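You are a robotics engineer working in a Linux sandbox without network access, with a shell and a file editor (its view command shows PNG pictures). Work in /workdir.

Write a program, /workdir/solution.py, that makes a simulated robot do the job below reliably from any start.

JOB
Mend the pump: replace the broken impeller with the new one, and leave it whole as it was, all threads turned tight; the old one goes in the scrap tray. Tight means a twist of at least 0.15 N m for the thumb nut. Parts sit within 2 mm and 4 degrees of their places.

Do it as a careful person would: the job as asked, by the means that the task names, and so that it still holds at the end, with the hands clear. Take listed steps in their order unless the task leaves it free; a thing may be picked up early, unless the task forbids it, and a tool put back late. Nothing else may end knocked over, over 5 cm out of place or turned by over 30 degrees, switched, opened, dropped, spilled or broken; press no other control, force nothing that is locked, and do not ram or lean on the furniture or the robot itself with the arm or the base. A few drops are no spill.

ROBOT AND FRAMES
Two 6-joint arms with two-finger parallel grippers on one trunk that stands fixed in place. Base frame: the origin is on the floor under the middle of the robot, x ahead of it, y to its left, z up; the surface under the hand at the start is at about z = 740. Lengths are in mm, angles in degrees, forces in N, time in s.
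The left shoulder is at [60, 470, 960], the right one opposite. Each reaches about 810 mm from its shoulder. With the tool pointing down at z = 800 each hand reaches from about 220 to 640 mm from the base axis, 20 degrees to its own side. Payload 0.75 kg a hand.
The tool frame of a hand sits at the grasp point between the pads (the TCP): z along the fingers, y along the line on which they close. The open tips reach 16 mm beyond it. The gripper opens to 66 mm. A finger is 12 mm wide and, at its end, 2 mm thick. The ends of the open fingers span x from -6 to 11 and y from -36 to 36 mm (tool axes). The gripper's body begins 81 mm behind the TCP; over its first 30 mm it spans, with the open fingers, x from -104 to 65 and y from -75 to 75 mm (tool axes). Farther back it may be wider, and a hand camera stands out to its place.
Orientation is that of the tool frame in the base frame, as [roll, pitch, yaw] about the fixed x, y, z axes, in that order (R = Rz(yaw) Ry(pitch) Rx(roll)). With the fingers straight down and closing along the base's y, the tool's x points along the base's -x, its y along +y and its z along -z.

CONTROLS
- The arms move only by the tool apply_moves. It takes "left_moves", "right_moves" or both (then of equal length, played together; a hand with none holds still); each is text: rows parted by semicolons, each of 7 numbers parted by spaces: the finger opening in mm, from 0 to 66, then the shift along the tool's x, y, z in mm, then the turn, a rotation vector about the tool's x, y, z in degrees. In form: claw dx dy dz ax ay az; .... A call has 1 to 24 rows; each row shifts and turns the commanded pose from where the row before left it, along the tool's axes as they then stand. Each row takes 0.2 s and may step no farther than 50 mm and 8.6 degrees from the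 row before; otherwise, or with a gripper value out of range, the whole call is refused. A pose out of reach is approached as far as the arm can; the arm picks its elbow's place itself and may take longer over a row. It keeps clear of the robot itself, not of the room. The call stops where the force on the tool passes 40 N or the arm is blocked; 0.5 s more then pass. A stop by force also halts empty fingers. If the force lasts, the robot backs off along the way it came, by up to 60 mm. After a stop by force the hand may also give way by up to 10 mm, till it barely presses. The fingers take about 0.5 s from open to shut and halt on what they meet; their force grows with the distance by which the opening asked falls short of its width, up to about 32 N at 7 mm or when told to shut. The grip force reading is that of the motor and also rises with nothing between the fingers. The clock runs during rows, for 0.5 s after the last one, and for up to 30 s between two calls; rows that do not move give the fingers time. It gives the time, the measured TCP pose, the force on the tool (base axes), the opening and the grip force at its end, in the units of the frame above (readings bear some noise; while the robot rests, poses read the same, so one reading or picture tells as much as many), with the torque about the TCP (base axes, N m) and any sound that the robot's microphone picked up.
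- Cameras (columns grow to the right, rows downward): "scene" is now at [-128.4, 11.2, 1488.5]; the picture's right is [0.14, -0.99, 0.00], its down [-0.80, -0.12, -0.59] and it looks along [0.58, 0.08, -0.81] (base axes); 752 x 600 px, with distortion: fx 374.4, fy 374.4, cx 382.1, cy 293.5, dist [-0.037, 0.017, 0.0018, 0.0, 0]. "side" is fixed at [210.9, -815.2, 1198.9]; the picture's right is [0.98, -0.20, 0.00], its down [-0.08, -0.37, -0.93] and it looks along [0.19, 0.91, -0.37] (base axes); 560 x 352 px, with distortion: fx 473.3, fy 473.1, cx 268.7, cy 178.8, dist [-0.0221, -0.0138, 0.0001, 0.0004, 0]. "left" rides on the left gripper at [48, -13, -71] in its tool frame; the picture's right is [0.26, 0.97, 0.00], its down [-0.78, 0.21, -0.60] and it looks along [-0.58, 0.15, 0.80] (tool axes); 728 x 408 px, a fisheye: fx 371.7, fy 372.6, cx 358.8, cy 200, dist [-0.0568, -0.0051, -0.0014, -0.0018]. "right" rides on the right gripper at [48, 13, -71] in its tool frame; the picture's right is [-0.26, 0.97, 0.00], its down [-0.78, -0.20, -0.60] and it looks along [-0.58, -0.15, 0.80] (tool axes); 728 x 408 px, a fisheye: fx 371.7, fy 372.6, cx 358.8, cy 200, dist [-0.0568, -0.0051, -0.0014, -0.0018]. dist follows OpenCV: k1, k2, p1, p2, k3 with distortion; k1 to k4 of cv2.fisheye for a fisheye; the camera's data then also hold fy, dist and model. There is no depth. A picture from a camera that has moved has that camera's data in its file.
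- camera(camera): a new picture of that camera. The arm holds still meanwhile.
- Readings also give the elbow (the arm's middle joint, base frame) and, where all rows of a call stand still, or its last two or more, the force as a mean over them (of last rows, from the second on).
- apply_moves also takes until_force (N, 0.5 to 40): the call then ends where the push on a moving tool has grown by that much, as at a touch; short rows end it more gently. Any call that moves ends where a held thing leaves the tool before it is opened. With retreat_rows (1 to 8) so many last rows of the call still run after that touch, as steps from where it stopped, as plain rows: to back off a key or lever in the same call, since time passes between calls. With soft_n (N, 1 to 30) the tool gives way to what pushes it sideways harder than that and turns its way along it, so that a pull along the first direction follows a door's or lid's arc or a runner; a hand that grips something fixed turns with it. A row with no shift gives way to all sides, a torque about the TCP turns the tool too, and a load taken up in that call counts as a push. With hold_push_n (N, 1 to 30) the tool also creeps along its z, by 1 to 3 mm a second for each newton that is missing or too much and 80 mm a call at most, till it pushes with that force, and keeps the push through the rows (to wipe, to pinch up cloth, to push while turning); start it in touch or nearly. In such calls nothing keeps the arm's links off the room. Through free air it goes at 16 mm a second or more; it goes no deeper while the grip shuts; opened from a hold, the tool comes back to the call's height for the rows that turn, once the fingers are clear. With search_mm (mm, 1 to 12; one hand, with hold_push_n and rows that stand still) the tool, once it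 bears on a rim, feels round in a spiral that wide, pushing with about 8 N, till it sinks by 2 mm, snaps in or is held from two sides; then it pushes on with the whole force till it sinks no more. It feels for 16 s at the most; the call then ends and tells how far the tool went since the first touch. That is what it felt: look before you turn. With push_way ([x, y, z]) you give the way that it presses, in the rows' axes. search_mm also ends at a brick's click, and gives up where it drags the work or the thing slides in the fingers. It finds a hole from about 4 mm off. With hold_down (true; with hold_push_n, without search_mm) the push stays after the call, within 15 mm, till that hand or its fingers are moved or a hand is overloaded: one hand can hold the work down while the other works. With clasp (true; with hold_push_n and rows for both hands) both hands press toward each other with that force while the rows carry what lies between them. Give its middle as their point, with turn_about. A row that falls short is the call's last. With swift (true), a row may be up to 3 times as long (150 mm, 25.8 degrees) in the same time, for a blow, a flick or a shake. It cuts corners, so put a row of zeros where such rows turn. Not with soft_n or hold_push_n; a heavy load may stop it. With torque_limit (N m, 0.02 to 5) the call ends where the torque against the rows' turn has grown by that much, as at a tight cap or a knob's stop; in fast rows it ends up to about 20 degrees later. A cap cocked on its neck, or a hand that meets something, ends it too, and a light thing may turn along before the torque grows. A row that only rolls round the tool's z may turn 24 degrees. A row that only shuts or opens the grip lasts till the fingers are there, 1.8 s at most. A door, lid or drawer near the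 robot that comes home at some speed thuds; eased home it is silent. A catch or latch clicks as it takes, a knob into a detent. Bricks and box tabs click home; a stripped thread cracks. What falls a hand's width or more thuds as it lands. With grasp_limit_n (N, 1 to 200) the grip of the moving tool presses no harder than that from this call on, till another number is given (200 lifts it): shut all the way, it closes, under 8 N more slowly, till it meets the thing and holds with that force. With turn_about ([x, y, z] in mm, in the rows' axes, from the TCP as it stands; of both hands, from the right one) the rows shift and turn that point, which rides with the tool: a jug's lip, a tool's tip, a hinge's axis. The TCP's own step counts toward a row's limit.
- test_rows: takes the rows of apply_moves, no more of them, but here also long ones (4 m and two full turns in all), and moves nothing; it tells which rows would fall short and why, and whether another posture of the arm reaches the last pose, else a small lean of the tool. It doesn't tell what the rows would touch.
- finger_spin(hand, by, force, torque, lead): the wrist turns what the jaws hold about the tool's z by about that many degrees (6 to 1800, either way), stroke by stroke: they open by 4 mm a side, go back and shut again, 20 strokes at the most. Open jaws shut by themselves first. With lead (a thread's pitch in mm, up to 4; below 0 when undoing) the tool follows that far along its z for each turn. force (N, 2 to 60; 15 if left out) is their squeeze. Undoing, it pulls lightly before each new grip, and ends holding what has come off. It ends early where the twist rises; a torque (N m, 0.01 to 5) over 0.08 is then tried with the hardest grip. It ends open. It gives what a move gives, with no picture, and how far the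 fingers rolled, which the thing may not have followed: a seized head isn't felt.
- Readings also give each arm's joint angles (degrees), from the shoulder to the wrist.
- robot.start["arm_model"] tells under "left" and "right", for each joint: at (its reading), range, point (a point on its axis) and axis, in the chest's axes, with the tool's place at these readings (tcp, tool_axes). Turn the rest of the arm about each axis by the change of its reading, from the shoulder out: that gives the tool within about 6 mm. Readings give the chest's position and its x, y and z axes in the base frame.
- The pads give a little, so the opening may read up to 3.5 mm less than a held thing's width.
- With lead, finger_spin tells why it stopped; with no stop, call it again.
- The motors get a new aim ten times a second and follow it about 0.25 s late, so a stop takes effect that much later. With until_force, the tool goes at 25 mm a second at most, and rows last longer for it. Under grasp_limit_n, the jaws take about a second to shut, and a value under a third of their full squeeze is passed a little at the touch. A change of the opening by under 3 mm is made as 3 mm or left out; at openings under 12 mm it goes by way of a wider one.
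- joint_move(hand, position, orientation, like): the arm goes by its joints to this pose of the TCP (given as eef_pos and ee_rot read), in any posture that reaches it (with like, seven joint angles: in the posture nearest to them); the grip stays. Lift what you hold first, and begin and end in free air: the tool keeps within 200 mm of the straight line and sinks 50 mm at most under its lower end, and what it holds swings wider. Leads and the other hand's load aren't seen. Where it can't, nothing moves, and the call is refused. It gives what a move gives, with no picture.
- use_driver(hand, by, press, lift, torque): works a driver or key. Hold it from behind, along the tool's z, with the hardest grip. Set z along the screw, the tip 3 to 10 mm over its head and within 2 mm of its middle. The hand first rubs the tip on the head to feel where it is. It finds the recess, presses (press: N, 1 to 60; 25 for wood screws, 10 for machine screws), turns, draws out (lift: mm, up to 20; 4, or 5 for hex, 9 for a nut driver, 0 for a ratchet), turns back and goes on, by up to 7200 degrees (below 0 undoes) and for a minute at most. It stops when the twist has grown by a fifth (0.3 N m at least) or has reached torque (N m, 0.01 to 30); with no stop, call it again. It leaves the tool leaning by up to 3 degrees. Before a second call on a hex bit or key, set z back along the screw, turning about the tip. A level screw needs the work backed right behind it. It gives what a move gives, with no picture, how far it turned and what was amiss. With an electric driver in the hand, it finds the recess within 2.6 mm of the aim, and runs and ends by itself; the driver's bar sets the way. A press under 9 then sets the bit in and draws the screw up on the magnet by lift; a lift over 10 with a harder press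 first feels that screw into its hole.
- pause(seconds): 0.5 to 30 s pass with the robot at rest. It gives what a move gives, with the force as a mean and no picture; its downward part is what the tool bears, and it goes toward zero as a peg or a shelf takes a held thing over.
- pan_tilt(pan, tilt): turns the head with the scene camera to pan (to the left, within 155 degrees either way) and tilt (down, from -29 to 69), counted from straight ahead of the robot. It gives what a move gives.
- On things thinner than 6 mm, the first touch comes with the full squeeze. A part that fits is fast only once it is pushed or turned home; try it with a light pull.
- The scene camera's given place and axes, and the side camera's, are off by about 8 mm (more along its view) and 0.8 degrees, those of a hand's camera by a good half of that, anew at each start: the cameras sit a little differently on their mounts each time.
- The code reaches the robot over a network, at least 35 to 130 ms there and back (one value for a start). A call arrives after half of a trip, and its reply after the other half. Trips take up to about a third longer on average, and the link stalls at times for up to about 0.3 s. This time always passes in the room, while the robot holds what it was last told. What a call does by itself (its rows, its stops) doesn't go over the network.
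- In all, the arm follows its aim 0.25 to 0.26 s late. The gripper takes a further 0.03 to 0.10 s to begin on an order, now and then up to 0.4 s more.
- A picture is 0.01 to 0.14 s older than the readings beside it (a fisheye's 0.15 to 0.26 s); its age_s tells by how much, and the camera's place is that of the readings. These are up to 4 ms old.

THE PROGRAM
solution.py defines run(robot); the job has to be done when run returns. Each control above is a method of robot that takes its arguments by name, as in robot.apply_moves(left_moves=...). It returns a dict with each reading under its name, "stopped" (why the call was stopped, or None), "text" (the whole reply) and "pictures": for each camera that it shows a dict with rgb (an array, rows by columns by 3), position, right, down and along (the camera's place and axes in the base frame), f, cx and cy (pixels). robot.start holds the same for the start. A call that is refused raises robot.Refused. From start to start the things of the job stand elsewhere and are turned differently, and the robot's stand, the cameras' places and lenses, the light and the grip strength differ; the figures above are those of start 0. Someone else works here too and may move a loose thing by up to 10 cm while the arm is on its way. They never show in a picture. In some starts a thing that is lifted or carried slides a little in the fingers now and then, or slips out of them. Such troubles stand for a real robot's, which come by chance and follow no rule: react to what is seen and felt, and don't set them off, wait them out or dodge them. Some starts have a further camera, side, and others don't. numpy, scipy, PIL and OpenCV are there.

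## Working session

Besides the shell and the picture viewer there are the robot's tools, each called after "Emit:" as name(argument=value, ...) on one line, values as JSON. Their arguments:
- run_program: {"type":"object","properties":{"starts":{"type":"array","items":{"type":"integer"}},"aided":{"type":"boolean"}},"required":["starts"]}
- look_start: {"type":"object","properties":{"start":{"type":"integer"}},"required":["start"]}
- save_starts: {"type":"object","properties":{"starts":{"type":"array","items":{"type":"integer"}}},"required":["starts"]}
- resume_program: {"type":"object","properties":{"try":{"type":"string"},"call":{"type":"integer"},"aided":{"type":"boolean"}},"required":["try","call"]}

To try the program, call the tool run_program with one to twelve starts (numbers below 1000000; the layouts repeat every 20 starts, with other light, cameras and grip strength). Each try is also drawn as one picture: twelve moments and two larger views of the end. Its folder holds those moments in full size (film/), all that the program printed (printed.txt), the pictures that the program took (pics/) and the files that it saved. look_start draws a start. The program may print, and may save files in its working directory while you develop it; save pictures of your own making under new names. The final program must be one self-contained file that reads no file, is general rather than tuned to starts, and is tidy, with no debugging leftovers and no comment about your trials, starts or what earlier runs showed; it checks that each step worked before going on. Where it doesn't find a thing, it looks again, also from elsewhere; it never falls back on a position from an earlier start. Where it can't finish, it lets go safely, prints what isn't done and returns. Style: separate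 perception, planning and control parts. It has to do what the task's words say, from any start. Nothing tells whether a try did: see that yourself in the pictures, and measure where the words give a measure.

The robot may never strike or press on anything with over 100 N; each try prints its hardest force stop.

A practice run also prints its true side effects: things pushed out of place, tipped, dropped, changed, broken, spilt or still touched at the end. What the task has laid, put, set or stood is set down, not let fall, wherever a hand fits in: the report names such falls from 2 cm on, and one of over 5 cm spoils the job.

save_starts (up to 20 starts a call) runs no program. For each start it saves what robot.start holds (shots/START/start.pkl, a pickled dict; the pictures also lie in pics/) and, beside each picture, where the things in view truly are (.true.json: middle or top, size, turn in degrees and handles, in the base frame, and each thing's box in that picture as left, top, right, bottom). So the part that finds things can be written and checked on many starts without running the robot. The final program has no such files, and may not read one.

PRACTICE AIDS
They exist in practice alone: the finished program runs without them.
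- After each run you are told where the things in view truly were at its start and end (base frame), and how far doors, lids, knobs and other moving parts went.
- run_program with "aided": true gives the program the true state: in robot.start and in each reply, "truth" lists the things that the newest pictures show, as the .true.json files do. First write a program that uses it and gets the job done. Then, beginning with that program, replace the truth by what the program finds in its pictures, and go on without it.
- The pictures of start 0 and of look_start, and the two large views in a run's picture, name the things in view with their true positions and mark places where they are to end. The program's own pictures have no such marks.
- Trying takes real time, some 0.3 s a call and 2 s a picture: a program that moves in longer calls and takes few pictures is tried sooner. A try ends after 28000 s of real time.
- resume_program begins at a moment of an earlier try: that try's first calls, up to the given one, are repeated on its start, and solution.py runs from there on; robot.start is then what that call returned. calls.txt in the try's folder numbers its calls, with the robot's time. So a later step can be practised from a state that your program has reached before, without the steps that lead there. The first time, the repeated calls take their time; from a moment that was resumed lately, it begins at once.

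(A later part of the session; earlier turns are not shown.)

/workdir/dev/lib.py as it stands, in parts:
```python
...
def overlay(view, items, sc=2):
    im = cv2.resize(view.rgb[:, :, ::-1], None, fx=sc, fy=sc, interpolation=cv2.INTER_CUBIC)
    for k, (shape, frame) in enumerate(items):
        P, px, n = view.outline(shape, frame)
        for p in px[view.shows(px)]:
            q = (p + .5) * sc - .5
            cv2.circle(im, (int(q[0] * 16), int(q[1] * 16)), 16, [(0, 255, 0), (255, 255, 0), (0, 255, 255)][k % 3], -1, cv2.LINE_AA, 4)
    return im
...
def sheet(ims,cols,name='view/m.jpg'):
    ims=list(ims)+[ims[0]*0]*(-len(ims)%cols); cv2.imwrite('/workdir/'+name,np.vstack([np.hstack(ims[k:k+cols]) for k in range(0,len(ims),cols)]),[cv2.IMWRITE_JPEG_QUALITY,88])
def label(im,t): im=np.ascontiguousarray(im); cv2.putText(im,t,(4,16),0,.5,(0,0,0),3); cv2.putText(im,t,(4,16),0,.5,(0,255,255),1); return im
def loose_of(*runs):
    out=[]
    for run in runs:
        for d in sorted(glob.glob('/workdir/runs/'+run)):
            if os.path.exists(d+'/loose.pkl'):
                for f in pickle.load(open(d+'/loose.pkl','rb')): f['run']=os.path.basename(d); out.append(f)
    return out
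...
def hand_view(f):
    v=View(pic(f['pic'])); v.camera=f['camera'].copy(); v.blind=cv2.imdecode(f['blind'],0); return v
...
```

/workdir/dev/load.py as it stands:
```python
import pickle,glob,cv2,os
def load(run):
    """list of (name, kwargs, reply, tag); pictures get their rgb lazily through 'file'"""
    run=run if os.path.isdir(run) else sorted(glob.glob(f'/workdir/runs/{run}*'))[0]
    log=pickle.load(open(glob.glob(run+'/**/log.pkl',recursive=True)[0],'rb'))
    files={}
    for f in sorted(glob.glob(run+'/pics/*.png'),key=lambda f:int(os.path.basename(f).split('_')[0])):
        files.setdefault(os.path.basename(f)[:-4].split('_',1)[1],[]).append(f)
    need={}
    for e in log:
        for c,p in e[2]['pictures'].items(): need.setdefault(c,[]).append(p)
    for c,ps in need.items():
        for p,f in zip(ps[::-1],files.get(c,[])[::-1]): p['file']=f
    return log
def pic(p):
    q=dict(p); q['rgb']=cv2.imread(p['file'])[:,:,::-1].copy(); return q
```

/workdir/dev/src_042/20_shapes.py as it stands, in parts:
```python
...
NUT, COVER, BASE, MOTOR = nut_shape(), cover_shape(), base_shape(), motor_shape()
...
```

Emit:
run_program(starts=[60,61,79,78,69,68,63,66,67,72,73,77], aided=true)

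```text
start 60: the program ran to its end; ended at 2542 s after 1041 calls; force stops 0; side effects: none; picture: runs/042_start60/film.png
truly, at the start (base frame, mm): pump motor middle [335.0, 4.0, 784.0], turned -74.0 degrees; pump cover middle [347.0, 5.0, 835.0], turned -74.0 degrees; new impeller middle [309.0, 265.0, 757.0], turned 24.0 degrees; thumb nut middle [385.0, 18.0, 831.0], turned -74.0 degrees; thumb nut middle [301.0, 43.0, 831.0], turned -74.0 degrees; thumb nut middle [327.0, -47.0, 831.0], turned -74.0 degrees; broken impeller middle [334.0, 5.0, 822.0], turned -74.0 degrees; scrap tray top [509.0, -222.0, 744.0], turned 78.0 degrees; scrap tray middle [509.0, -222.0, 755.0], turned -102.0 degrees; brown plug middle [386.0, -418.0, 770.0], turned -90.0 degrees; green plug middle [348.0, -418.0, 770.0], turned -90.0 degrees; blue plug middle [424.0, -418.0, 770.0], turned -90.0 degrees; black plug middle [310.0, -418.0, 770.0], turned -90.0 degrees; brown parts board middle [379.0, 227.0, 749.0], turned -91.0 degrees; pump leaflet middle [718.0, -102.0, 873.0], turned -90.0 degrees
truly, at the end (base frame, mm): pump motor middle [335.0, 5.0, 784.0], turned -74.0 degrees; pump cover middle [376.0, -202.0, 768.0], turned -56.0 degrees; new impeller middle [309.0, 265.0, 757.0], turned 24.0 degrees; thumb nut middle [468.0, 83.0, 758.0], turned 65.0 degrees; thumb nut middle [337.0, 157.0, 764.0], turned 106.0 degrees; thumb nut middle [455.0, -89.0, 758.0], turned -54.0 degrees; broken impeller middle [330.0, 4.0, 830.0], turned -75.0 degrees; scrap tray top [509.0, -222.0, 744.0], turned 78.0 degrees; black plug middle [310.0, -418.0, 770.0], turned -90.0 degrees; green plug middle [348.0, -418.0, 770.0], turned -90.0 degrees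; brown plug middle [386.0, -418.0, 770.0], turned -90.0 degrees; blue plug middle [424.0, -418.0, 770.0], turned -90.0 degrees; folded work shorts middle [412.0, 537.0, 764.0], turned -89.0 degrees; folded work shorts middle [403.0, 532.0, 748.0], turned -91.0 degrees; brown parts board middle [379.0, 227.0, 749.0], turned -91.0 degrees; scrap tray middle [509.0, -222.0, 755.0], turned -102.0 degrees
## prepare True
## nut True
## nut True
## nut True
Mishap: the held thing left the tool.
## cover off True
Mishap: the held thing left the tool.
Mishap: the broken impeller is nowhere to be seen.
Mishap: the broken impeller is nowhere to be seen.
Mishap: the broken impeller is nowhere to be seen.
Mishap: the broken impeller is nowhere to be seen.
Mishap: the broken impeller is nowhere to be seen.
Mishap: the broken impeller is nowhere to be seen.
## scrap False

start 61: the program ran to its end; ended at 1207 s after 821 calls; force stops 0; side effects: impeller worn was dropped, not set down; picture: runs/042_start61/film.png
truly, at the start (base frame, mm): pump motor middle [314.0, 7.0, 784.0], turned -73.0 degrees; pump cover middle [326.0, 8.0, 835.0], turned -73.0 degrees; new impeller middle [368.0, 306.0, 757.0], turned -99.0 degrees; thumb nut middle [364.0, 22.0, 831.0], turned -73.0 degrees; thumb nut middle [279.0, 45.0, 831.0], turned -73.0 degrees; thumb nut middle [307.0, -45.0, 831.0], turned -73.0 degrees; broken impeller middle [313.0, 7.0, 822.0], turned -73.0 degrees; scrap tray top [339.0, -194.0, 744.0], turned 95.0 degrees; scrap tray middle [339.0, -194.0, 755.0], turned -85.0 degrees; brown parts board middle [400.0, 240.0, 749.0], turned -90.0 degrees; pump leaflet middle [698.0, -79.0, 873.0], turned -90.0 degrees; green plug middle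 [348.0, -418.0, 770.0], turned -90.0 degrees; black plug middle [310.0, -418.0, 770.0], turned -90.0 degrees; brown plug middle [386.0, -418.0, 770.0], turned -90.0 degrees; blue plug middle [424.0, -418.0, 770.0], turned -90.0 degrees; folded work shorts middle [412.0, 537.0, 764.0], turned -89.0 degrees
truly, at the end (base frame, mm): pump motor middle [314.0, 6.0, 784.0], turned -73.0 degrees; pump cover middle [326.0, 8.0, 835.0], turned -73.0 degrees; new impeller middle [314.0, 6.0, 822.0], turned 121.0 degrees; thumb nut middle [441.0, 97.0, 758.0], turned -49.0 degrees; thumb nut middle [279.0, 45.0, 831.0], turned 8.0 degrees; thumb nut middle [456.0, -175.0, 758.0], turned -163.0 degrees; broken impeller middle [319.0, -172.0, 755.0], turned -72.0 degrees; scrap tray top [339.0, -194.0, 744.0], turned 95.0 degrees; green plug middle [348.0, -418.0, 770.0], turned -90.0 degrees; black plug middle [310.0, -418.0, 770.0], turned -90.0 degrees; brown plug middle [386.0, -418.0, 770.0], turned -90.0 degrees; blue plug middle [424.0, -418.0, 770.0], turned -90.0 degrees; folded work shorts middle [412.0, 537.0, 764.0], turned -89.0 degrees; folded work shorts middle [403.0, 532.0, 748.0], turned -91.0 degrees; brown parts board middle [400.0, 240.0, 749.0], turned -90.0 degrees; scrap tray middle [339.0, -194.0, 755.0], turned -85.0 degrees
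## prepare True
## nut True
## nut True
## nut True
Mishap: the held thing left the tool.
## cover off True
Mishap: the held thing left the tool.
## scrap True
Mishap: the held thing left the tool.
## new True
Mishap: the cover is gone.
Mishap: the held thing left the tool.
## cover on True
## nut on True

start 79: the program ran to its end; ended at 2398 s after 1154 calls; force stops 0; side effects: none; picture: runs/042_start79/film.png
truly, at the start (base frame, mm): pump motor middle [330.0, 19.0, 784.0], turned -69.0 degrees; pump cover middle [342.0, 21.0, 835.0], turned -69.0 degrees; new impeller middle [350.0, 251.0, 757.0], turned 156.0 degrees; thumb nut middle [379.0, 38.0, 831.0], turned -69.0 degrees; thumb nut middle [293.0, 55.0, 831.0], turned -69.0 degrees; thumb nut middle [327.0, -33.0, 831.0], turned -69.0 degrees; broken impeller middle [329.0, 20.0, 822.0], turned -69.0 degrees; scrap tray top [392.0, -194.0, 744.0], turned 126.0 degrees; scrap tray middle [392.0, -194.0, 755.0], turned -54.0 degrees; brown parts board middle [400.0, 240.0, 749.0], turned -90.0 degrees; green plug middle [348.0, -418.0, 770.0], turned -90.0 degrees; pump leaflet middle [698.0, -88.0, 873.0], turned -90.0 degrees; black plug middle [310.0, -418.0, 770.0], turned -90.0 degrees; brown plug middle [386.0, -418.0, 770.0], turned -90.0 degrees; blue plug middle [424.0, -418.0, 770.0], turned -90.0 degrees
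truly, at the end (base frame, mm): pump motor middle [331.0, 20.0, 784.0], turned -68.0 degrees; pump cover middle [479.0, 223.0, 773.0], turned -42.0 degrees; new impeller middle [323.0, 112.0, 752.0], turned -133.0 degrees; thumb nut middle [354.0, 168.0, 764.0], turned 86.0 degrees; thumb nut middle [458.0, 103.0, 758.0], turned 158.0 degrees; thumb nut middle [287.0, -121.0, 758.0], turned 107.0 degrees; broken impeller middle [396.0, -190.0, 755.0], turned -95.0 degrees; scrap tray top [392.0, -194.0, 744.0], turned 126.0 degrees; green plug middle [348.0, -418.0, 770.0], turned -90.0 degrees; black plug middle [310.0, -418.0, 770.0], turned -90.0 degrees; brown plug middle [386.0, -418.0, 770.0], turned -90.0 degrees; blue plug middle [424.0, -418.0, 770.0], turned -90.0 degrees; folded work shorts middle [412.0, 537.0, 764.0], turned -89.0 degrees; folded work shorts middle [403.0, 532.0, 748.0], turned -91.0 degrees; brown parts board middle [400.0, 240.0, 749.0], turned -90.0 degrees; scrap tray middle [392.0, -194.0, 755.0], turned -54.0 degrees
## prepare True
## nut True
## nut True
## nut True
## cover off True
## scrap True
Mishap: the held thing left the tool.
Mishap: the new impeller is nowhere to be seen.
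Mishap: the new impeller is nowhere to be seen.
Mishap: the new impeller is nowhere to be seen.
Mishap: the new impeller is nowhere to be seen.
Mishap: the new impeller is nowhere to be seen.
Mishap: the new impeller is nowhere to be seen.
## new False

start 78: the program ran to its end; ended at 625 s after 489 calls; force stops 0; side effects: none; picture: runs/042_start78/film.png
truly, at the start (base frame, mm): pump motor middle [386.0, 67.0, 784.0], turned -104.0 degrees; pump cover middle [397.0, 62.0, 835.0], turned -104.0 degrees; new impeller middle [457.0, 346.0, 757.0], turned -71.0 degrees; thumb nut middle [436.0, 54.0, 831.0], turned -104.0 degrees; thumb nut middle [376.0, 118.0, 831.0], turned -104.0 degrees; thumb nut middle [353.0, 27.0, 831.0], turned -104.0 degrees; broken impeller middle [385.0, 68.0, 822.0], turned -104.0 degrees; scrap tray top [328.0, -151.0, 744.0], turned 85.0 degrees; scrap tray middle [328.0, -151.0, 755.0], turned -95.0 degrees; brown parts board middle [399.0, 286.0, 749.0], turned -90.0 degrees; green plug middle [348.0, -368.0, 770.0], turned -90.0 degrees; black plug middle [310.0, -368.0, 770.0], turned -90.0 degrees; brown plug middle [386.0, -368.0, 770.0], turned -90.0 degrees; blue plug middle [424.0, -368.0, 770.0], turned -90.0 degrees; folded work shorts middle [412.0, 587.0, 764.0], turned -89.0 degrees; blue work shorts middle [714.0, 336.0, 774.0], its own corners (two of the hem, then the upper outer ends) [[668.0, 346.0, 741.0], [677.0, 217.0, 741.0], [781.0, 218.0, 745.0], [807.0, 366.0, 742.0]], the middle of its top edge [734.0, 260.0, 741.0], 18% lying open
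truly, at the end (base frame, mm): pump motor middle [386.0, 67.0, 784.0], turned -104.0 degrees; pump cover middle [398.0, 62.0, 835.0], turned -104.0 degrees; new impeller middle [457.0, 346.0, 757.0], turned -71.0 degrees; thumb nut middle [523.0, 140.0, 758.0], turned 65.0 degrees; thumb nut middle [474.0, 218.0, 764.0], turned 64.0 degrees; thumb nut middle [354.0, 27.0, 831.0], turned -104.0 degrees; broken impeller middle [386.0, 69.0, 822.0], turned -104.0 degrees; scrap tray top [328.0, -151.0, 744.0], turned 85.0 degrees; green plug middle [348.0, -368.0, 770.0], turned -90.0 degrees; black plug middle [310.0, -368.0, 770.0], turned -90.0 degrees; brown plug middle [386.0, -368.0, 770.0], turned -90.0 degrees; blue plug middle [424.0, -368.0, 770.0], turned -90.0 degrees; brown parts board middle [399.0, 286.0, 749.0], turned -90.0 degrees; folded work shorts middle [412.0, 587.0, 764.0], turned -89.0 degrees; folded work shorts middle [403.0, 582.0, 748.0], turned -91.0 degrees; scrap tray middle [328.0, -151.0, 755.0], turned -95.0 degrees
## prepare True
## nut True
## nut True
Mishap: the thumb nut is not on the pump.
Mishap: the thumb nut is not on the pump.
Mishap: the thumb nut is not on the pump.
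Mishap: the thumb nut is not on the pump.
Mishap: the thumb nut is not on the pump.
Mishap: the thumb nut is not on the pump.
Mishap: the thumb nut is not on the pump.
## nut False

start 69: the program ran to its end; ended at 1114 s after 767 calls; force stops 0; side effects: impeller worn was dropped, not set down; picture: runs/042_start69/film.png
truly, at the start (base frame, mm): pump motor middle [387.0, -74.0, 784.0], turned -99.0 degrees; pump cover middle [399.0, -78.0, 835.0], turned -99.0 degrees; new impeller middle [453.0, 178.0, 757.0], turned -101.0 degrees; thumb nut middle [439.0, -82.0, 831.0], turned -99.0 degrees; thumb nut middle [373.0, -24.0, 831.0], turned -99.0 degrees; thumb nut middle [358.0, -117.0, 831.0], turned -99.0 degrees; broken impeller middle [386.0, -73.0, 822.0], turned -99.0 degrees; scrap tray top [503.0, -265.0, 744.0], turned 76.0 degrees; brown parts board middle [450.0, 140.0, 749.0], turned -90.0 degrees; scrap tray middle [503.0, -265.0, 755.0], turned -104.0 degrees; green plug middle [398.0, -518.0, 770.0], turned -90.0 degrees; black plug middle [360.0, -518.0, 770.0], turned -90.0 degrees; brown plug middle [436.0, -518.0, 770.0], turned -90.0 degrees; pump leaflet middle [715.0, -207.0, 873.0], turned -88.0 degrees; blue plug middle [474.0, -518.0, 770.0], turned -90.0 degrees; folded work shorts middle [462.0, 437.0, 764.0], turned -89.0 degrees
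truly, at the end (base frame, mm): pump motor middle [386.0, -75.0, 784.0], turned -99.0 degrees; pump cover middle [398.0, -79.0, 835.0], turned -99.0 degrees; new impeller middle [386.0, -75.0, 822.0], turned -60.0 degrees; thumb nut middle [516.0, -142.0, 758.0], turned -68.0 degrees; thumb nut middle [371.0, -25.0, 831.0], turned -176.0 degrees; thumb nut middle [310.0, -295.0, 758.0], turned 177.0 degrees; broken impeller middle [528.0, -260.0, 755.0], turned -91.0 degrees; scrap tray top [503.0, -265.0, 744.0], turned 76.0 degrees; black plug middle [360.0, -518.0, 770.0], turned -90.0 degrees; green plug middle [398.0, -518.0, 770.0], turned -90.0 degrees; brown plug middle [436.0, -518.0, 770.0], turned -90.0 degrees; folded work shorts middle [462.0, 437.0, 764.0], turned -89.0 degrees; blue plug middle [474.0, -518.0, 770.0], turned -90.0 degrees; folded work shorts middle [452.0, 432.0, 748.0], turned -91.0 degrees; scrap tray middle [503.0, -265.0, 755.0], turned -104.0 degrees; brown parts board middle [451.0, 140.0, 749.0], turned -90.0 degrees
## prepare True
## nut True
## nut True
## nut True
Mishap: the held thing left the tool.
## cover off True
Mishap: the held thing left the tool.
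## scrap True
Mishap: the held thing left the tool.
## new True
Mishap: the held thing left the tool.
## cover on True
## nut on True

start 68: the program ran to its end; ended at 1176 s after 897 calls; force stops 1, the hardest at 40 N; side effects: none; picture: runs/042_start68/film.png
truly, at the start (base frame, mm): pump motor middle [331.0, -42.0, 784.0], turned -100.0 degrees; pump cover middle [342.0, -47.0, 835.0], turned -100.0 degrees; new impeller middle [361.0, 206.0, 757.0], turned -154.0 degrees; thumb nut middle [382.0, -51.0, 831.0], turned -100.0 degrees; thumb nut middle [317.0, 8.0, 831.0], turned -100.0 degrees; thumb nut middle [301.0, -85.0, 831.0], turned -100.0 degrees; broken impeller middle [330.0, -41.0, 822.0], turned -100.0 degrees; scrap tray top [386.0, -234.0, 744.0], turned 93.0 degrees; brown parts board middle [400.0, 190.0, 749.0], turned -90.0 degrees; scrap tray middle [386.0, -234.0, 755.0], turned -87.0 degrees; black plug middle [310.0, -468.0, 770.0], turned -90.0 degrees; green plug middle [348.0, -468.0, 770.0], turned -90.0 degrees; blue work shorts middle [714.0, 236.0, 774.0], its own corners (two of the hem, then the upper outer ends) [[668.0, 246.0, 741.0], [677.0, 117.0, 741.0], [781.0, 118.0, 745.0], [807.0, 266.0, 742.0]], the middle of its top edge [734.0, 160.0, 741.0], 18% lying open; brown plug middle [386.0, -468.0, 770.0], turned -90.0 degrees; blue plug middle [424.0, -468.0, 770.0], turned -90.0 degrees; pump leaflet middle [693.0, -158.0, 873.0], turned -88.0 degrees
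truly, at the end (base frame, mm): pump motor middle [329.0, -43.0, 784.0], turned -99.0 degrees; pump cover middle [328.0, -31.0, 835.0], turned 16.0 degrees; new impeller middle [329.0, -43.0, 822.0], turned -148.0 degrees; thumb nut middle [457.0, -120.0, 758.0], turned -171.0 degrees; thumb nut middle [315.0, 7.0, 831.0], turned 174.0 degrees; thumb nut middle [272.0, -238.0, 758.0], turned 35.0 degrees; broken impeller middle [387.0, -230.0, 755.0], turned -129.0 degrees; scrap tray top [389.0, -233.0, 744.0], turned 93.0 degrees; black plug middle [310.0, -468.0, 770.0], turned -90.0 degrees; green plug middle [348.0, -468.0, 770.0], turned -90.0 degrees; brown plug middle [386.0, -468.0, 770.0], turned -90.0 degrees; blue plug middle [424.0, -468.0, 770.0], turned -90.0 degrees; folded work shorts middle [412.0, 487.0, 764.0], turned -89.0 degrees; folded work shorts middle [403.0, 482.0, 748.0], turned -91.0 degrees; scrap tray middle [389.0, -233.0, 755.0], turned -87.0 degrees; brown parts board middle [400.0, 190.0, 749.0], turned -90.0 degrees
## prepare True
## nut True
## nut True
## nut True
## cover off True
Mishap: the right arm stopped: stopped in row 3 (right hand): the force on the tool passed its limit at 40 N (the readings are from after the stop); the commanded pose is now the measured one.
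## scrap True
Mishap: the held thing left the tool.
## new True
## cover on True
## nut on True

start 63: the program ran to its end; ended at 1372 s after 1102 calls; force stops 0; side effects: none; picture: runs/042_start63/film.png
truly, at the start (base frame, mm): pump motor middle [418.0, -97.0, 784.0], turned -117.0 degrees; pump cover middle [427.0, -105.0, 835.0], turned -117.0 degrees; new impeller middle [457.0, 161.0, 757.0], turned -102.0 degrees; thumb nut middle [464.0, -121.0, 831.0], turned -117.0 degrees; thumb nut middle [419.0, -45.0, 831.0], turned -117.0 degrees; thumb nut middle [377.0, -130.0, 831.0], turned -117.0 degrees; broken impeller middle [417.0, -96.0, 822.0], turned -117.0 degrees; scrap tray top [333.0, -290.0, 744.0], turned 92.0 degrees; scrap tray middle [333.0, -290.0, 755.0], turned -88.0 degrees; brown parts board middle [400.0, 127.0, 749.0], turned -88.0 degrees; pump leaflet middle [682.0, -180.0, 873.0], turned -89.0 degrees; green plug middle [348.0, -518.0, 770.0], turned -90.0 degrees; brown plug middle [386.0, -518.0, 770.0], turned -90.0 degrees; black plug middle [310.0, -518.0, 770.0], turned -90.0 degrees; blue plug middle [424.0, -518.0, 770.0], turned -90.0 degrees
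truly, at the end (base frame, mm): pump motor middle [415.0, -100.0, 784.0], turned -116.0 degrees; pump cover middle [425.0, -107.0, 835.0], turned -116.0 degrees; new impeller middle [457.0, 161.0, 757.0], turned -102.0 degrees; thumb nut middle [462.0, -123.0, 831.0], turned -116.0 degrees; thumb nut middle [416.0, -48.0, 831.0], turned -116.0 degrees; thumb nut middle [374.0, -133.0, 836.0], turned -149.0 degrees; scrap tray top [333.0, -290.0, 744.0], turned 92.0 degrees; black plug middle [310.0, -518.0, 770.0], turned -90.0 degrees; green plug middle [348.0, -518.0, 770.0], turned -90.0 degrees; brown plug middle [386.0, -518.0, 770.0], turned -90.0 degrees; folded work shorts middle [412.0, 437.0, 764.0], turned -89.0 degrees; blue plug middle [424.0, -518.0, 770.0], turned -90.0 degrees; scrap tray middle [333.0, -290.0, 755.0], turned -88.0 degrees; folded work shorts middle [403.0, 432.0, 748.0], turned -91.0 degrees; brown parts board middle [400.0, 127.0, 749.0], turned -88.0 degrees
## prepare True
Mishap: the held thing left the tool.
## remove transit True
## mount transit True
## remove transit2 True
Mishap: the held thing left the tool.
## mount transit2 True
## remove hover True
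Mishap: the held thing left the tool.
## mount hover True
Mishap: the held thing left the tool.
## remove lift True
## mount lift True
## remove head True
## mount head True
## remove side True
## mount side True

start 66: the program ran to its end; ended at 493 s after 352 calls; force stops 0; side effects: none; picture: runs/042_start66/film.png
truly, at the start (base frame, mm): pump motor middle [369.0, 68.0, 784.0], turned -72.0 degrees; pump cover middle [381.0, 69.0, 835.0], turned -72.0 degrees; new impeller middle [507.0, 336.0, 757.0], turned -36.0 degrees; thumb nut middle [418.0, 84.0, 831.0], turned -72.0 degrees; thumb nut middle [333.0, 105.0, 831.0], turned -72.0 degrees; thumb nut middle [363.0, 16.0, 831.0], turned -72.0 degrees; scrap tray top [427.0, -126.0, 744.0], turned 91.0 degrees; brown parts board middle [450.0, 290.0, 749.0], turned -90.0 degrees; scrap tray middle [427.0, -126.0, 755.0], turned -89.0 degrees; black plug middle [360.0, -368.0, 770.0], turned -90.0 degrees; green plug middle [398.0, -368.0, 770.0], turned -90.0 degrees; folded work shorts middle [462.0, 587.0, 764.0], turned -89.0 degrees; brown plug middle [436.0, -368.0, 770.0], turned -90.0 degrees
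truly, at the end (base frame, mm): pump motor middle [369.0, 68.0, 784.0], turned -72.0 degrees; pump cover middle [381.0, 70.0, 835.0], turned -72.0 degrees; new impeller middle [507.0, 336.0, 757.0], turned -36.0 degrees; thumb nut middle [419.0, 84.0, 831.0], turned -72.0 degrees; thumb nut middle [339.0, 214.0, 757.0], turned -119.0 degrees; thumb nut middle [363.0, 17.0, 831.0], turned -72.0 degrees; scrap tray top [427.0, -126.0, 744.0], turned 91.0 degrees; black plug middle [360.0, -368.0, 770.0], turned -90.0 degrees; green plug middle [398.0, -368.0, 770.0], turned -90.0 degrees; brown plug middle [436.0, -368.0, 770.0], turned -90.0 degrees; blue plug middle [474.0, -368.0, 770.0], turned -90.0 degrees; brown parts board middle [450.0, 290.0, 749.0], turned -90.0 degrees; folded work shorts middle [462.0, 587.0, 764.0], turned -89.0 degrees; folded work shorts middle [453.0, 582.0, 748.0], turned -91.0 degrees; scrap tray middle [427.0, -126.0, 755.0], turned -89.0 degrees
## prepare True
Mishap: the held thing left the tool.
## remove transit True
## mount transit True
## remove transit2 True
Mishap: the held thing left the tool.
Mishap: the thumb nut lies where no hand can safely take it.
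Mishap: the thumb nut lies where no hand can safely take it.
Mishap: the thumb nut lies where no hand can safely take it.
Mishap: the thumb nut lies where no hand can safely take it.
Mishap: the thumb nut lies where no hand can safely take it.
Mishap: the thumb nut lies where no hand can safely take it.
## mount transit2 False

start 67: the program ran to its end; ended at 1151 s after 966 calls; force stops 0; side effects: none; picture: runs/042_start67/film.png
truly, at the start (base frame, mm): pump motor middle [425.0, -45.0, 784.0], turned -80.0 degrees; pump cover middle [437.0, -45.0, 835.0], turned -80.0 degrees; new impeller middle [485.0, 201.0, 757.0], turned -54.0 degrees; thumb nut middle [476.0, -36.0, 831.0], turned -80.0 degrees; thumb nut middle [395.0, -2.0, 831.0], turned -80.0 degrees; thumb nut middle [411.0, -95.0, 831.0], turned -80.0 degrees; scrap tray top [383.0, -234.0, 744.0], turned 106.0 degrees; scrap tray middle [383.0, -234.0, 755.0], turned -74.0 degrees; brown parts board middle [450.0, 190.0, 749.0], turned -90.0 degrees; black plug middle [360.0, -468.0, 770.0], turned -90.0 degrees; green plug middle [398.0, -468.0, 770.0], turned -90.0 degrees; brown plug middle [436.0, -468.0, 770.0], turned -90.0 degrees; blue plug middle [474.0, -468.0, 770.0], turned -90.0 degrees
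truly, at the end (base frame, mm): pump motor middle [423.0, -47.0, 784.0], turned -81.0 degrees; pump cover middle [436.0, -47.0, 835.0], turned -81.0 degrees; new impeller middle [485.0, 201.0, 757.0], turned -54.0 degrees; thumb nut middle [475.0, -39.0, 831.0], turned -81.0 degrees; thumb nut middle [394.0, -4.0, 831.0], turned -81.0 degrees; thumb nut middle [409.0, -97.0, 836.0], turned -144.0 degrees; scrap tray top [383.0, -234.0, 744.0], turned 106.0 degrees; black plug middle [360.0, -468.0, 770.0], turned -90.0 degrees; green plug middle [398.0, -468.0, 770.0], turned -90.0 degrees; brown plug middle [436.0, -468.0, 770.0], turned -90.0 degrees; blue plug middle [474.0, -468.0, 770.0], turned -90.0 degrees; folded work shorts middle [462.0, 487.0, 764.0], turned -89.0 degrees; folded work shorts middle [452.0, 482.0, 748.0], turned -91.0 degrees; scrap tray middle [383.0, -234.0, 755.0], turned -74.0 degrees; brown parts board middle [450.0, 190.0, 749.0], turned -90.0 degrees
## prepare True
Mishap: the held thing left the tool.
## remove lift True
## mount lift True
Mishap: the held thing left the tool.
## remove transit True
## mount transit True
## remove transit2 True
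Mishap: the held thing left the tool.
## mount transit2 True
## remove head True
## mount head True
## remove side True
## mount side True
## remove hover True
Mishap: the held thing left the tool.
## mount hover True

start 72: the program ran to its end; ended at 1173 s after 951 calls; force stops 0; side effects: none; picture: runs/042_start72/film.png
truly, at the start (base frame, mm): pump motor middle [414.0, -94.0, 784.0], turned -99.0 degrees; pump cover middle [426.0, -98.0, 835.0], turned -99.0 degrees; new impeller middle [406.0, 178.0, 757.0], turned -178.0 degrees; thumb nut middle [466.0, -102.0, 831.0], turned -99.0 degrees; thumb nut middle [399.0, -44.0, 831.0], turned -99.0 degrees; thumb nut middle [385.0, -138.0, 831.0], turned -99.0 degrees; broken impeller middle [413.0, -93.0, 822.0], turned -99.0 degrees; scrap tray top [358.0, -281.0, 744.0], turned 98.0 degrees; brown parts board middle [398.0, 128.0, 749.0], turned -90.0 degrees; scrap tray middle [358.0, -281.0, 755.0], turned -82.0 degrees; green plug middle [348.0, -518.0, 770.0], turned -90.0 degrees; brown plug middle [386.0, -518.0, 770.0], turned -90.0 degrees; black plug middle [310.0, -518.0, 770.0], turned -90.0 degrees; blue plug middle [424.0, -518.0, 770.0], turned -90.0 degrees; folded work shorts middle [412.0, 437.0, 764.0], turned -89.0 degrees; pump leaflet middle [706.0, -207.0, 873.0], turned -91.0 degrees
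truly, at the end (base frame, mm): pump motor middle [414.0, -95.0, 784.0], turned -99.0 degrees; pump cover middle [425.0, -99.0, 835.0], turned -99.0 degrees; new impeller middle [406.0, 178.0, 757.0], turned -178.0 degrees; thumb nut middle [465.0, -103.0, 831.0], turned -99.0 degrees; thumb nut middle [399.0, -45.0, 831.0], turned -93.0 degrees; thumb nut middle [385.0, -138.0, 836.0], turned -96.0 degrees; scrap tray top [358.0, -281.0, 744.0], turned 98.0 degrees; green plug middle [348.0, -518.0, 770.0], turned -90.0 degrees; black plug middle [310.0, -518.0, 770.0], turned -90.0 degrees; brown plug middle [386.0, -518.0, 770.0], turned -90.0 degrees; folded work shorts middle [412.0, 437.0, 764.0], turned -89.0 degrees; blue plug middle [424.0, -518.0, 770.0], turned -90.0 degrees; folded work shorts middle [403.0, 432.0, 748.0], turned -91.0 degrees; scrap tray middle [358.0, -281.0, 755.0], turned -82.0 degrees; brown parts board middle [398.0, 128.0, 749.0], turned -90.0 degrees
## prepare True
Mishap: the held thing left the tool.
## remove lift True
## mount lift True
## remove head True
## mount head True
## remove transit2 True
Mishap: the held thing left the tool.
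## mount transit2 True
## remove side True
## mount side True
## remove hover True
Mishap: the held thing left the tool.
## mount hover True
Mishap: the held thing left the tool.
## remove transit True
## mount transit True

start 73: the program ran to its end; ended at 3020 s after 1559 calls; force stops 1, the hardest at 40 N; side effects: pump nut on the floor; picture: runs/042_start73/film.png
truly, at the start (base frame, mm): pump motor middle [422.0, 56.0, 784.0], turned -122.0 degrees; pump cover middle [431.0, 48.0, 835.0], turned -122.0 degrees; new impeller middle [513.0, 313.0, 757.0], turned -173.0 degrees; thumb nut middle [466.0, 29.0, 831.0], turned -122.0 degrees; thumb nut middle [428.0, 108.0, 831.0], turned -122.0 degrees; thumb nut middle [378.0, 28.0, 831.0], turned -122.0 degrees; scrap tray top [404.0, -144.0, 744.0], turned 99.0 degrees; scrap tray middle [404.0, -144.0, 755.0], turned -81.0 degrees; brown parts board middle [445.0, 278.0, 749.0], turned -89.0 degrees; black plug middle [360.0, -368.0, 770.0], turned -90.0 degrees; green plug middle [398.0, -368.0, 770.0], turned -90.0 degrees; brown plug middle [436.0, -368.0, 770.0], turned -90.0 degrees; blue plug middle [474.0, -368.0, 770.0], turned -90.0 degrees; pump leaflet middle [742.0, -47.0, 873.0], turned -89.0 degrees
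truly, at the end (base frame, mm): pump motor middle [419.0, 60.0, 784.0], turned -120.0 degrees; pump cover middle [429.0, 52.0, 835.0], turned -120.0 degrees; new impeller middle [511.0, 317.0, 757.0], turned -174.0 degrees; thumb nut middle [465.0, 35.0, 831.0], turned -120.0 degrees; thumb nut middle [164.0, -257.0, 11.0], turned -81.0 degrees; thumb nut middle [377.0, 30.0, 831.0], turned -120.0 degrees; scrap tray top [404.0, -144.0, 744.0], turned 99.0 degrees; black plug middle [360.0, -368.0, 770.0], turned -90.0 degrees; green plug middle [398.0, -368.0, 770.0], turned -90.0 degrees; brown plug middle [436.0, -368.0, 770.0], turned -90.0 degrees; blue plug middle [474.0, -368.0, 770.0], turned -90.0 degrees; brown parts board middle [443.0, 283.0, 749.0], turned -90.0 degrees; folded work shorts middle [462.0, 587.0, 764.0], turned -89.0 degrees; folded work shorts middle [453.0, 582.0, 748.0], turned -91.0 degrees; scrap tray middle [404.0, -144.0, 755.0], turned -81.0 degrees
## prepare True
## remove transit2 True
Mishap: the held thing left the tool.
Mishap: the left hand does not get to its place.
Mishap: the left arm stopped: stopped in row 1 (left hand): the force on the tool passed its limit at 40 N (the readings are from after the stop); the commanded pose is now the measured one.
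Mishap: the left hand does not get to its place.
## mount transit2 True
Mishap: the held thing left the tool.
## remove transit True
## mount transit True
Mishap: the held thing left the tool.
## remove lift True
## mount lift True
## remove side True
The thumb nut does not stand where it was set down.
Mishap: the thumb nut is nowhere to be seen.
Mishap: the thumb nut is nowhere to be seen.
Mishap: the thumb nut is nowhere to be seen.
Mishap: the thumb nut is nowhere to be seen.
Mishap: the thumb nut is nowhere to be seen.
Mishap: the thumb nut is nowhere to be seen.
Mishap: the thumb nut is nowhere to be seen.
## mount side False

start 77: the program ran to its end; ended at 1817 s after 1479 calls; force stops 0; side effects: none; picture: runs/042_start77/film.png
truly, at the start (base frame, mm): pump motor middle [356.0, -40.0, 784.0], turned -58.0 degrees; pump cover middle [368.0, -35.0, 835.0], turned -58.0 degrees; new impeller middle [428.0, 222.0, 757.0], turned -15.0 degrees; thumb nut middle [401.0, -12.0, 831.0], turned -58.0 degrees; thumb nut middle [313.0, -11.0, 831.0], turned -58.0 degrees; thumb nut middle [363.0, -91.0, 831.0], turned -58.0 degrees; broken impeller middle [355.0, -39.0, 822.0], turned -58.0 degrees; scrap tray top [434.0, -238.0, 744.0], turned 95.0 degrees; scrap tray middle [434.0, -238.0, 755.0], turned -85.0 degrees; brown parts board middle [391.0, 181.0, 749.0], turned -90.0 degrees; pump leaflet middle [714.0, -147.0, 873.0], turned -89.0 degrees; brown plug middle [386.0, -468.0, 770.0], turned -90.0 degrees; green plug middle [348.0, -468.0, 770.0], turned -90.0 degrees; blue plug middle [424.0, -468.0, 770.0], turned -90.0 degrees; black plug middle [310.0, -468.0, 770.0], turned -90.0 degrees
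truly, at the end (base frame, mm): pump motor middle [354.0, -42.0, 784.0], turned -60.0 degrees; pump cover middle [366.0, -38.0, 835.0], turned -60.0 degrees; new impeller middle [428.0, 222.0, 757.0], turned -15.0 degrees; thumb nut middle [399.0, -16.0, 831.0], turned -60.0 degrees; thumb nut middle [312.0, -12.0, 831.0], turned -60.0 degrees; thumb nut middle [359.0, -94.0, 836.0], turned -72.0 degrees; broken impeller middle [353.0, -41.0, 822.0], turned -60.0 degrees; scrap tray top [442.0, -269.0, 744.0], turned 95.0 degrees; green plug middle [348.0, -468.0, 770.0], turned -90.0 degrees; black plug middle [310.0, -468.0, 770.0], turned -90.0 degrees; brown plug middle [386.0, -468.0, 770.0], turned -90.0 degrees; blue plug middle [424.0, -468.0, 770.0], turned -90.0 degrees; folded work shorts middle [412.0, 487.0, 764.0], turned -89.0 degrees; folded work shorts middle [402.0, 482.0, 748.0], turned -91.0 degrees; scrap tray middle [442.0, -269.0, 755.0], turned -85.0 degrees; brown parts board middle [391.0, 181.0, 749.0], turned -90.0 degrees
## prepare True
Mishap: the held thing left the tool.
## remove transit True
## mount transit True
Mishap: the held thing left the tool.
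## remove lift True
## mount lift True
## remove side True
## mount side True
## remove hover True
Mishap: the held thing left the tool.
## mount hover True
## remove head True
The thumb nut does not stand where it was set down.
## mount head True
## remove transit2 True
Mishap: the held thing left the tool.
Mishap: the thumb nut has slid in the fingers.
## mount transit2 True
```

```bash
cd /workdir; cat dev/tr.sh; (for s in 68 78; do python3 dev/replay.py 042_start$s; done > /tmp/r1.txt 2>&1 &); (for s in 60 79 66 73; do python3 dev/replay.py 042_start$s; done > /tmp/r2.txt 2>&1 &); grep -n "FAKE\|BEGIN cover on" runs/042_start68/dev.txt; awk '/BEGIN cover on/,/RESULT cover on/' runs/042_start68/dev.txt | grep -v "settle>\|grip>" | cut -c1-210
```

```text
#!/bin/bash
# tr.sh RUN from to [width]
awk -v a=$2 -v b=$3 '$1>=a && $1<=b' /workdir/runs/$1/dev.txt | grep -vE "stroke>|see_standing>|plan_sweep" | cut -c1-${4:-190}
203: 423  592   ## FAKE tray
315: 631  826  ## FAKE cover (462.9 165.7 747.3 y-75.5 t0.0) -> (415.7 230.3 746.0 y-88.5 t0.0)
316: 631  826  ## BEGIN cover on
331: 660  866   ## FAKE pump
 631  826  ## BEGIN cover on
 631  826  mount ===== cover
 634  830   see_standing> 0.22/292 d [-22.5  -5.3   0.3   0.2   0.2  48. ] (409.8 252.7 746.3 y-40.5 t0.3) true [478, 166, 773] y-76 t0
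 634  830   sight_loose> False cover at (415.7 230.3 746.0 y-88.5 t0.0) -> (415.7 230.3 746.0 y-88.5 t0.0) true [478, 166, 773] y-76 t0
 634  830   search cover
 641  843    see_standing> 0.83/328 d [ 2.  -1.3  0.8  0.3  0.5 12.4] (465.5 164.4 746.8 y169.3 t0.6) true [478, 166, 773] y-76 t0
 641  843    sight_loose> True cover at (466.9 162.4 746.0 y156.9 t0.0) -> (465.5 164.4 746.8 y169.3 t0.0) true [478, 166, 773] y-76 t0
 641  843   take cover left h214 l5 c7.3 r0.0
 648  853    see_standing> 0.74/282 d [-0.2 -0.9  0.4  0.4  0.5  0.2] (465.9 165.2 747.2 y169.5 t0.7) true [478, 166, 773] y-76 t0
 648  853    sight_loose> True cover at (465.5 164.4 746.8 y169.3 t0.0) -> (465.9 165.2 747.2 y169.5 t0.0) true [478, 166, 773] y-76 t0
 660  866    see_held> 0.72/184 d [0.  0.  0.6 0.5 0.5 0. ] (465.2 166.3 791.2 y169.1 t0.5) true [478, 167, 817] y-76 t0
 660  866   take> True p [465.1 166.8 837.3] F [-0.6 -0.2 -4.3] tw 0.03 gap 33.5
 660  866   ## FAKE pump
 660  866   dock cover lean 5
 664  872    see_held> 0.74/185 d [-0.  -0.1 -0.   0.  -0.1  0.1] (404.3 -3.4 865.3 y-101.6 t0.8) true [403, 10, 892] y14 t0
 664  872    see_pump> 0.51/89 d [ 27.5 -17.5  -1.9  -0.5  -0.6   9.1] (379.9 -30.1 738.1 y-92.5 t0.8) true [331, -43, 784] y-100 t0
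 664  872    forget_pump>
 664  872    sight_both> [-26.4  21.9  34.7   1.2   0.2  -9.1]
 672  882    see_held> 0.71/186 d [ 0.   0.1 -0.   0.1 -0.  -0.2] (380.3 -29.3 830.4 y-92.7 t0.7) true [377, -16, 857] y23 t1
 672  882    see_pump> 0.52/60 d [ 11.3  -3.1  -1.   -0.2  -0.2 -12.4] (378.0 -39.3 739.0 y-104.6 t0.3) true [331, -43, 784] y-100 t0
 672  882    forget_pump>
 672  882    sight_both> [-10.   -0.6  -1.6  -0.2  -0.4  12. ]
 680  892    see_held> 0.72/186 d [ 0.1 -0.2  0.  -0.2 -0.1 -0.1] (377.9 -39.0 831.3 y-105.0 t0.3) true [377, -26, 857] y10 t1
 680  892    see_pump> 0.66/192 d [ 16.7 -44.1  -0.5  -0.    0.1   4.3] (331.7 -44.1 739.5 y-100.3 t0.1) true [331, -43, 784] y-100 t0
 680  892    forget_pump>
 680  892    sight_both> [-13.4  44.5  -1.3  -0.   -0.4  -4.7]
 706  925    see_held> 0.72/186 d [ 0.  0.  0. -0. -0.  0.] (331.4 -43.4 831.0 y-100.4 t0.2) true [330, -31, 858] y15 t1
 706  925    see_pump> 0.74/43 d [-1.6 -0.5  0.2 -0.1  0.2 -0. ] (331.6 -42.7 740.2 y-100.4 t0.2) true [331, -43, 784] y-100 t0
 706  925    sight_both> [ 0.4 -0.1 -2.2  0.1 -0.  -0. ]
 720  940    see_held> 0.72/186 d [ 0.  0. -0.  0. -0.  0.] (332.1 -43.2 832.2 y-100.4 t0.2) true [330, -31, 859] y15 t1
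 720  940    see_pump> 0.76/45 d [-0.3 -0.3  0.4  0.   0.  -0. ] (331.9 -43.4 740.4 y-100.4 t0.0) true [331, -43, 784] y-100 t0
 720  940    sight_both> [-0.2  0.2 -1.2  0.   0.2  0. ]
 723  942    see_held> 0.75/186 d [-0.  -0.1  0.  -0.1  0.  -0. ] (331.2 -42.8 822.7 y-100.3 t0.2) true [329, -30, 850] y15 t1
 723  942    see_pump> 0.81/47 d [-0.7 -0.3 -0.1 -0.   0.1 -0.1] (331.8 -42.8 739.9 y-100.5 t0.1) true [331, -43, 784] y-100 t0
 723  942    height_of> 82.78 p [331.4 -43.  868.7] F [ 1.3 -2.9  2. ] tw -0.04 gap 33.5
 726  945    see_held> 0.77/186 d [-0.   0.  -0.   0.   0.   0.1] (331.6 -42.4 812.9 y-100.2 t0.2) true [329, -30, 840] y15 t1
 726  945    see_pump> 0.85/46 d [-0.7  0.1  0.3  0.1  0.  -0.1] (332.2 -42.9 740.3 y-100.5 t0.1) true [331, -43, 784] y-100 t0
 726  945    height_of> 72.61 p [331.8 -42.7 859. ] F [ 0.8 -3.1  2.2] tw -0.07 gap 33.5
 729  947    see_held> 0.78/188 d [ 0.2  0.3  0.   0.4 -0.3  0. ] (332.2 -43.2 808.7 y-100.1 t0.4) true [330, -31, 836] y15 t0
 729  947    see_pump> 0.84/51 d [-1.  -0.2 -0.1  0.   0.1 -0. ] (332.0 -42.6 739.9 y-100.4 t0.1) true [331, -43, 784] y-100 t0
 729  947    height_of> 68.83 p [332.  -43.  854.8] F [ 1.2 -3.8  7.9] tw -0.04 gap 33.5
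 729  947   let_go p [332.  -43.  854.8] F [ 1.2 -3.8  7.9] tw -0.04 gap 33.5
 738  958   see_pump> 0.81/402 d [-0.7 -0.   0.3 -0.   0.1  0.4] (332.1 -42.9 740.3 y-100.0 t0.1) true [331, -43, 784] y-100 t0
 740  960   see_pump> 0.81/402 d [-0.1 -0.   0.2 -0.   0.   0.1] (332.3 -43.2 740.2 y-100.1 t0.0) true [331, -43, 784] y-100 t0
 740  960   sight_mounted> cover [-0.1  0.1 -0.   0.1  0.1 -0.3] true [330, -31, 835] y15 t0
 740  960  ## RESULT cover on True 133 s
```

```bash
cd /workdir && sleep 100; cat /tmp/r1.txt /tmp/r2.txt; cat > /tmp/v.py <<'E'
import sys; sys.path.insert(0,'/workdir/dev')
from lib import *
L=[f for f in loose_of('042_start68','041_start58','041_start59','041_start48') if f['index']==3 and f['found']]
print([(f['run'][-2:],f['call']) for f in L])
ims=[]
for f in L[:6]:
    v=hand_view(f); ims.append(label(overlay(v,[(COVER,f['frame'])],1),'%s %d'%(f['run'][-2:],f['call'])))
sheet(ims,2)
E
python3 /tmp/v.py
```

```text
042_start68 897 117
[('68', 401), ('68', 641), ('68', 648), ('58', 479), ('58', 691), ('58', 697), ('59', 382), ('59', 560), ('59', 566), ('59', 626), ('59', 631), ('59', 637), ('59', 678), ('59', 688), ('59', 695), ('48', 324)]
```

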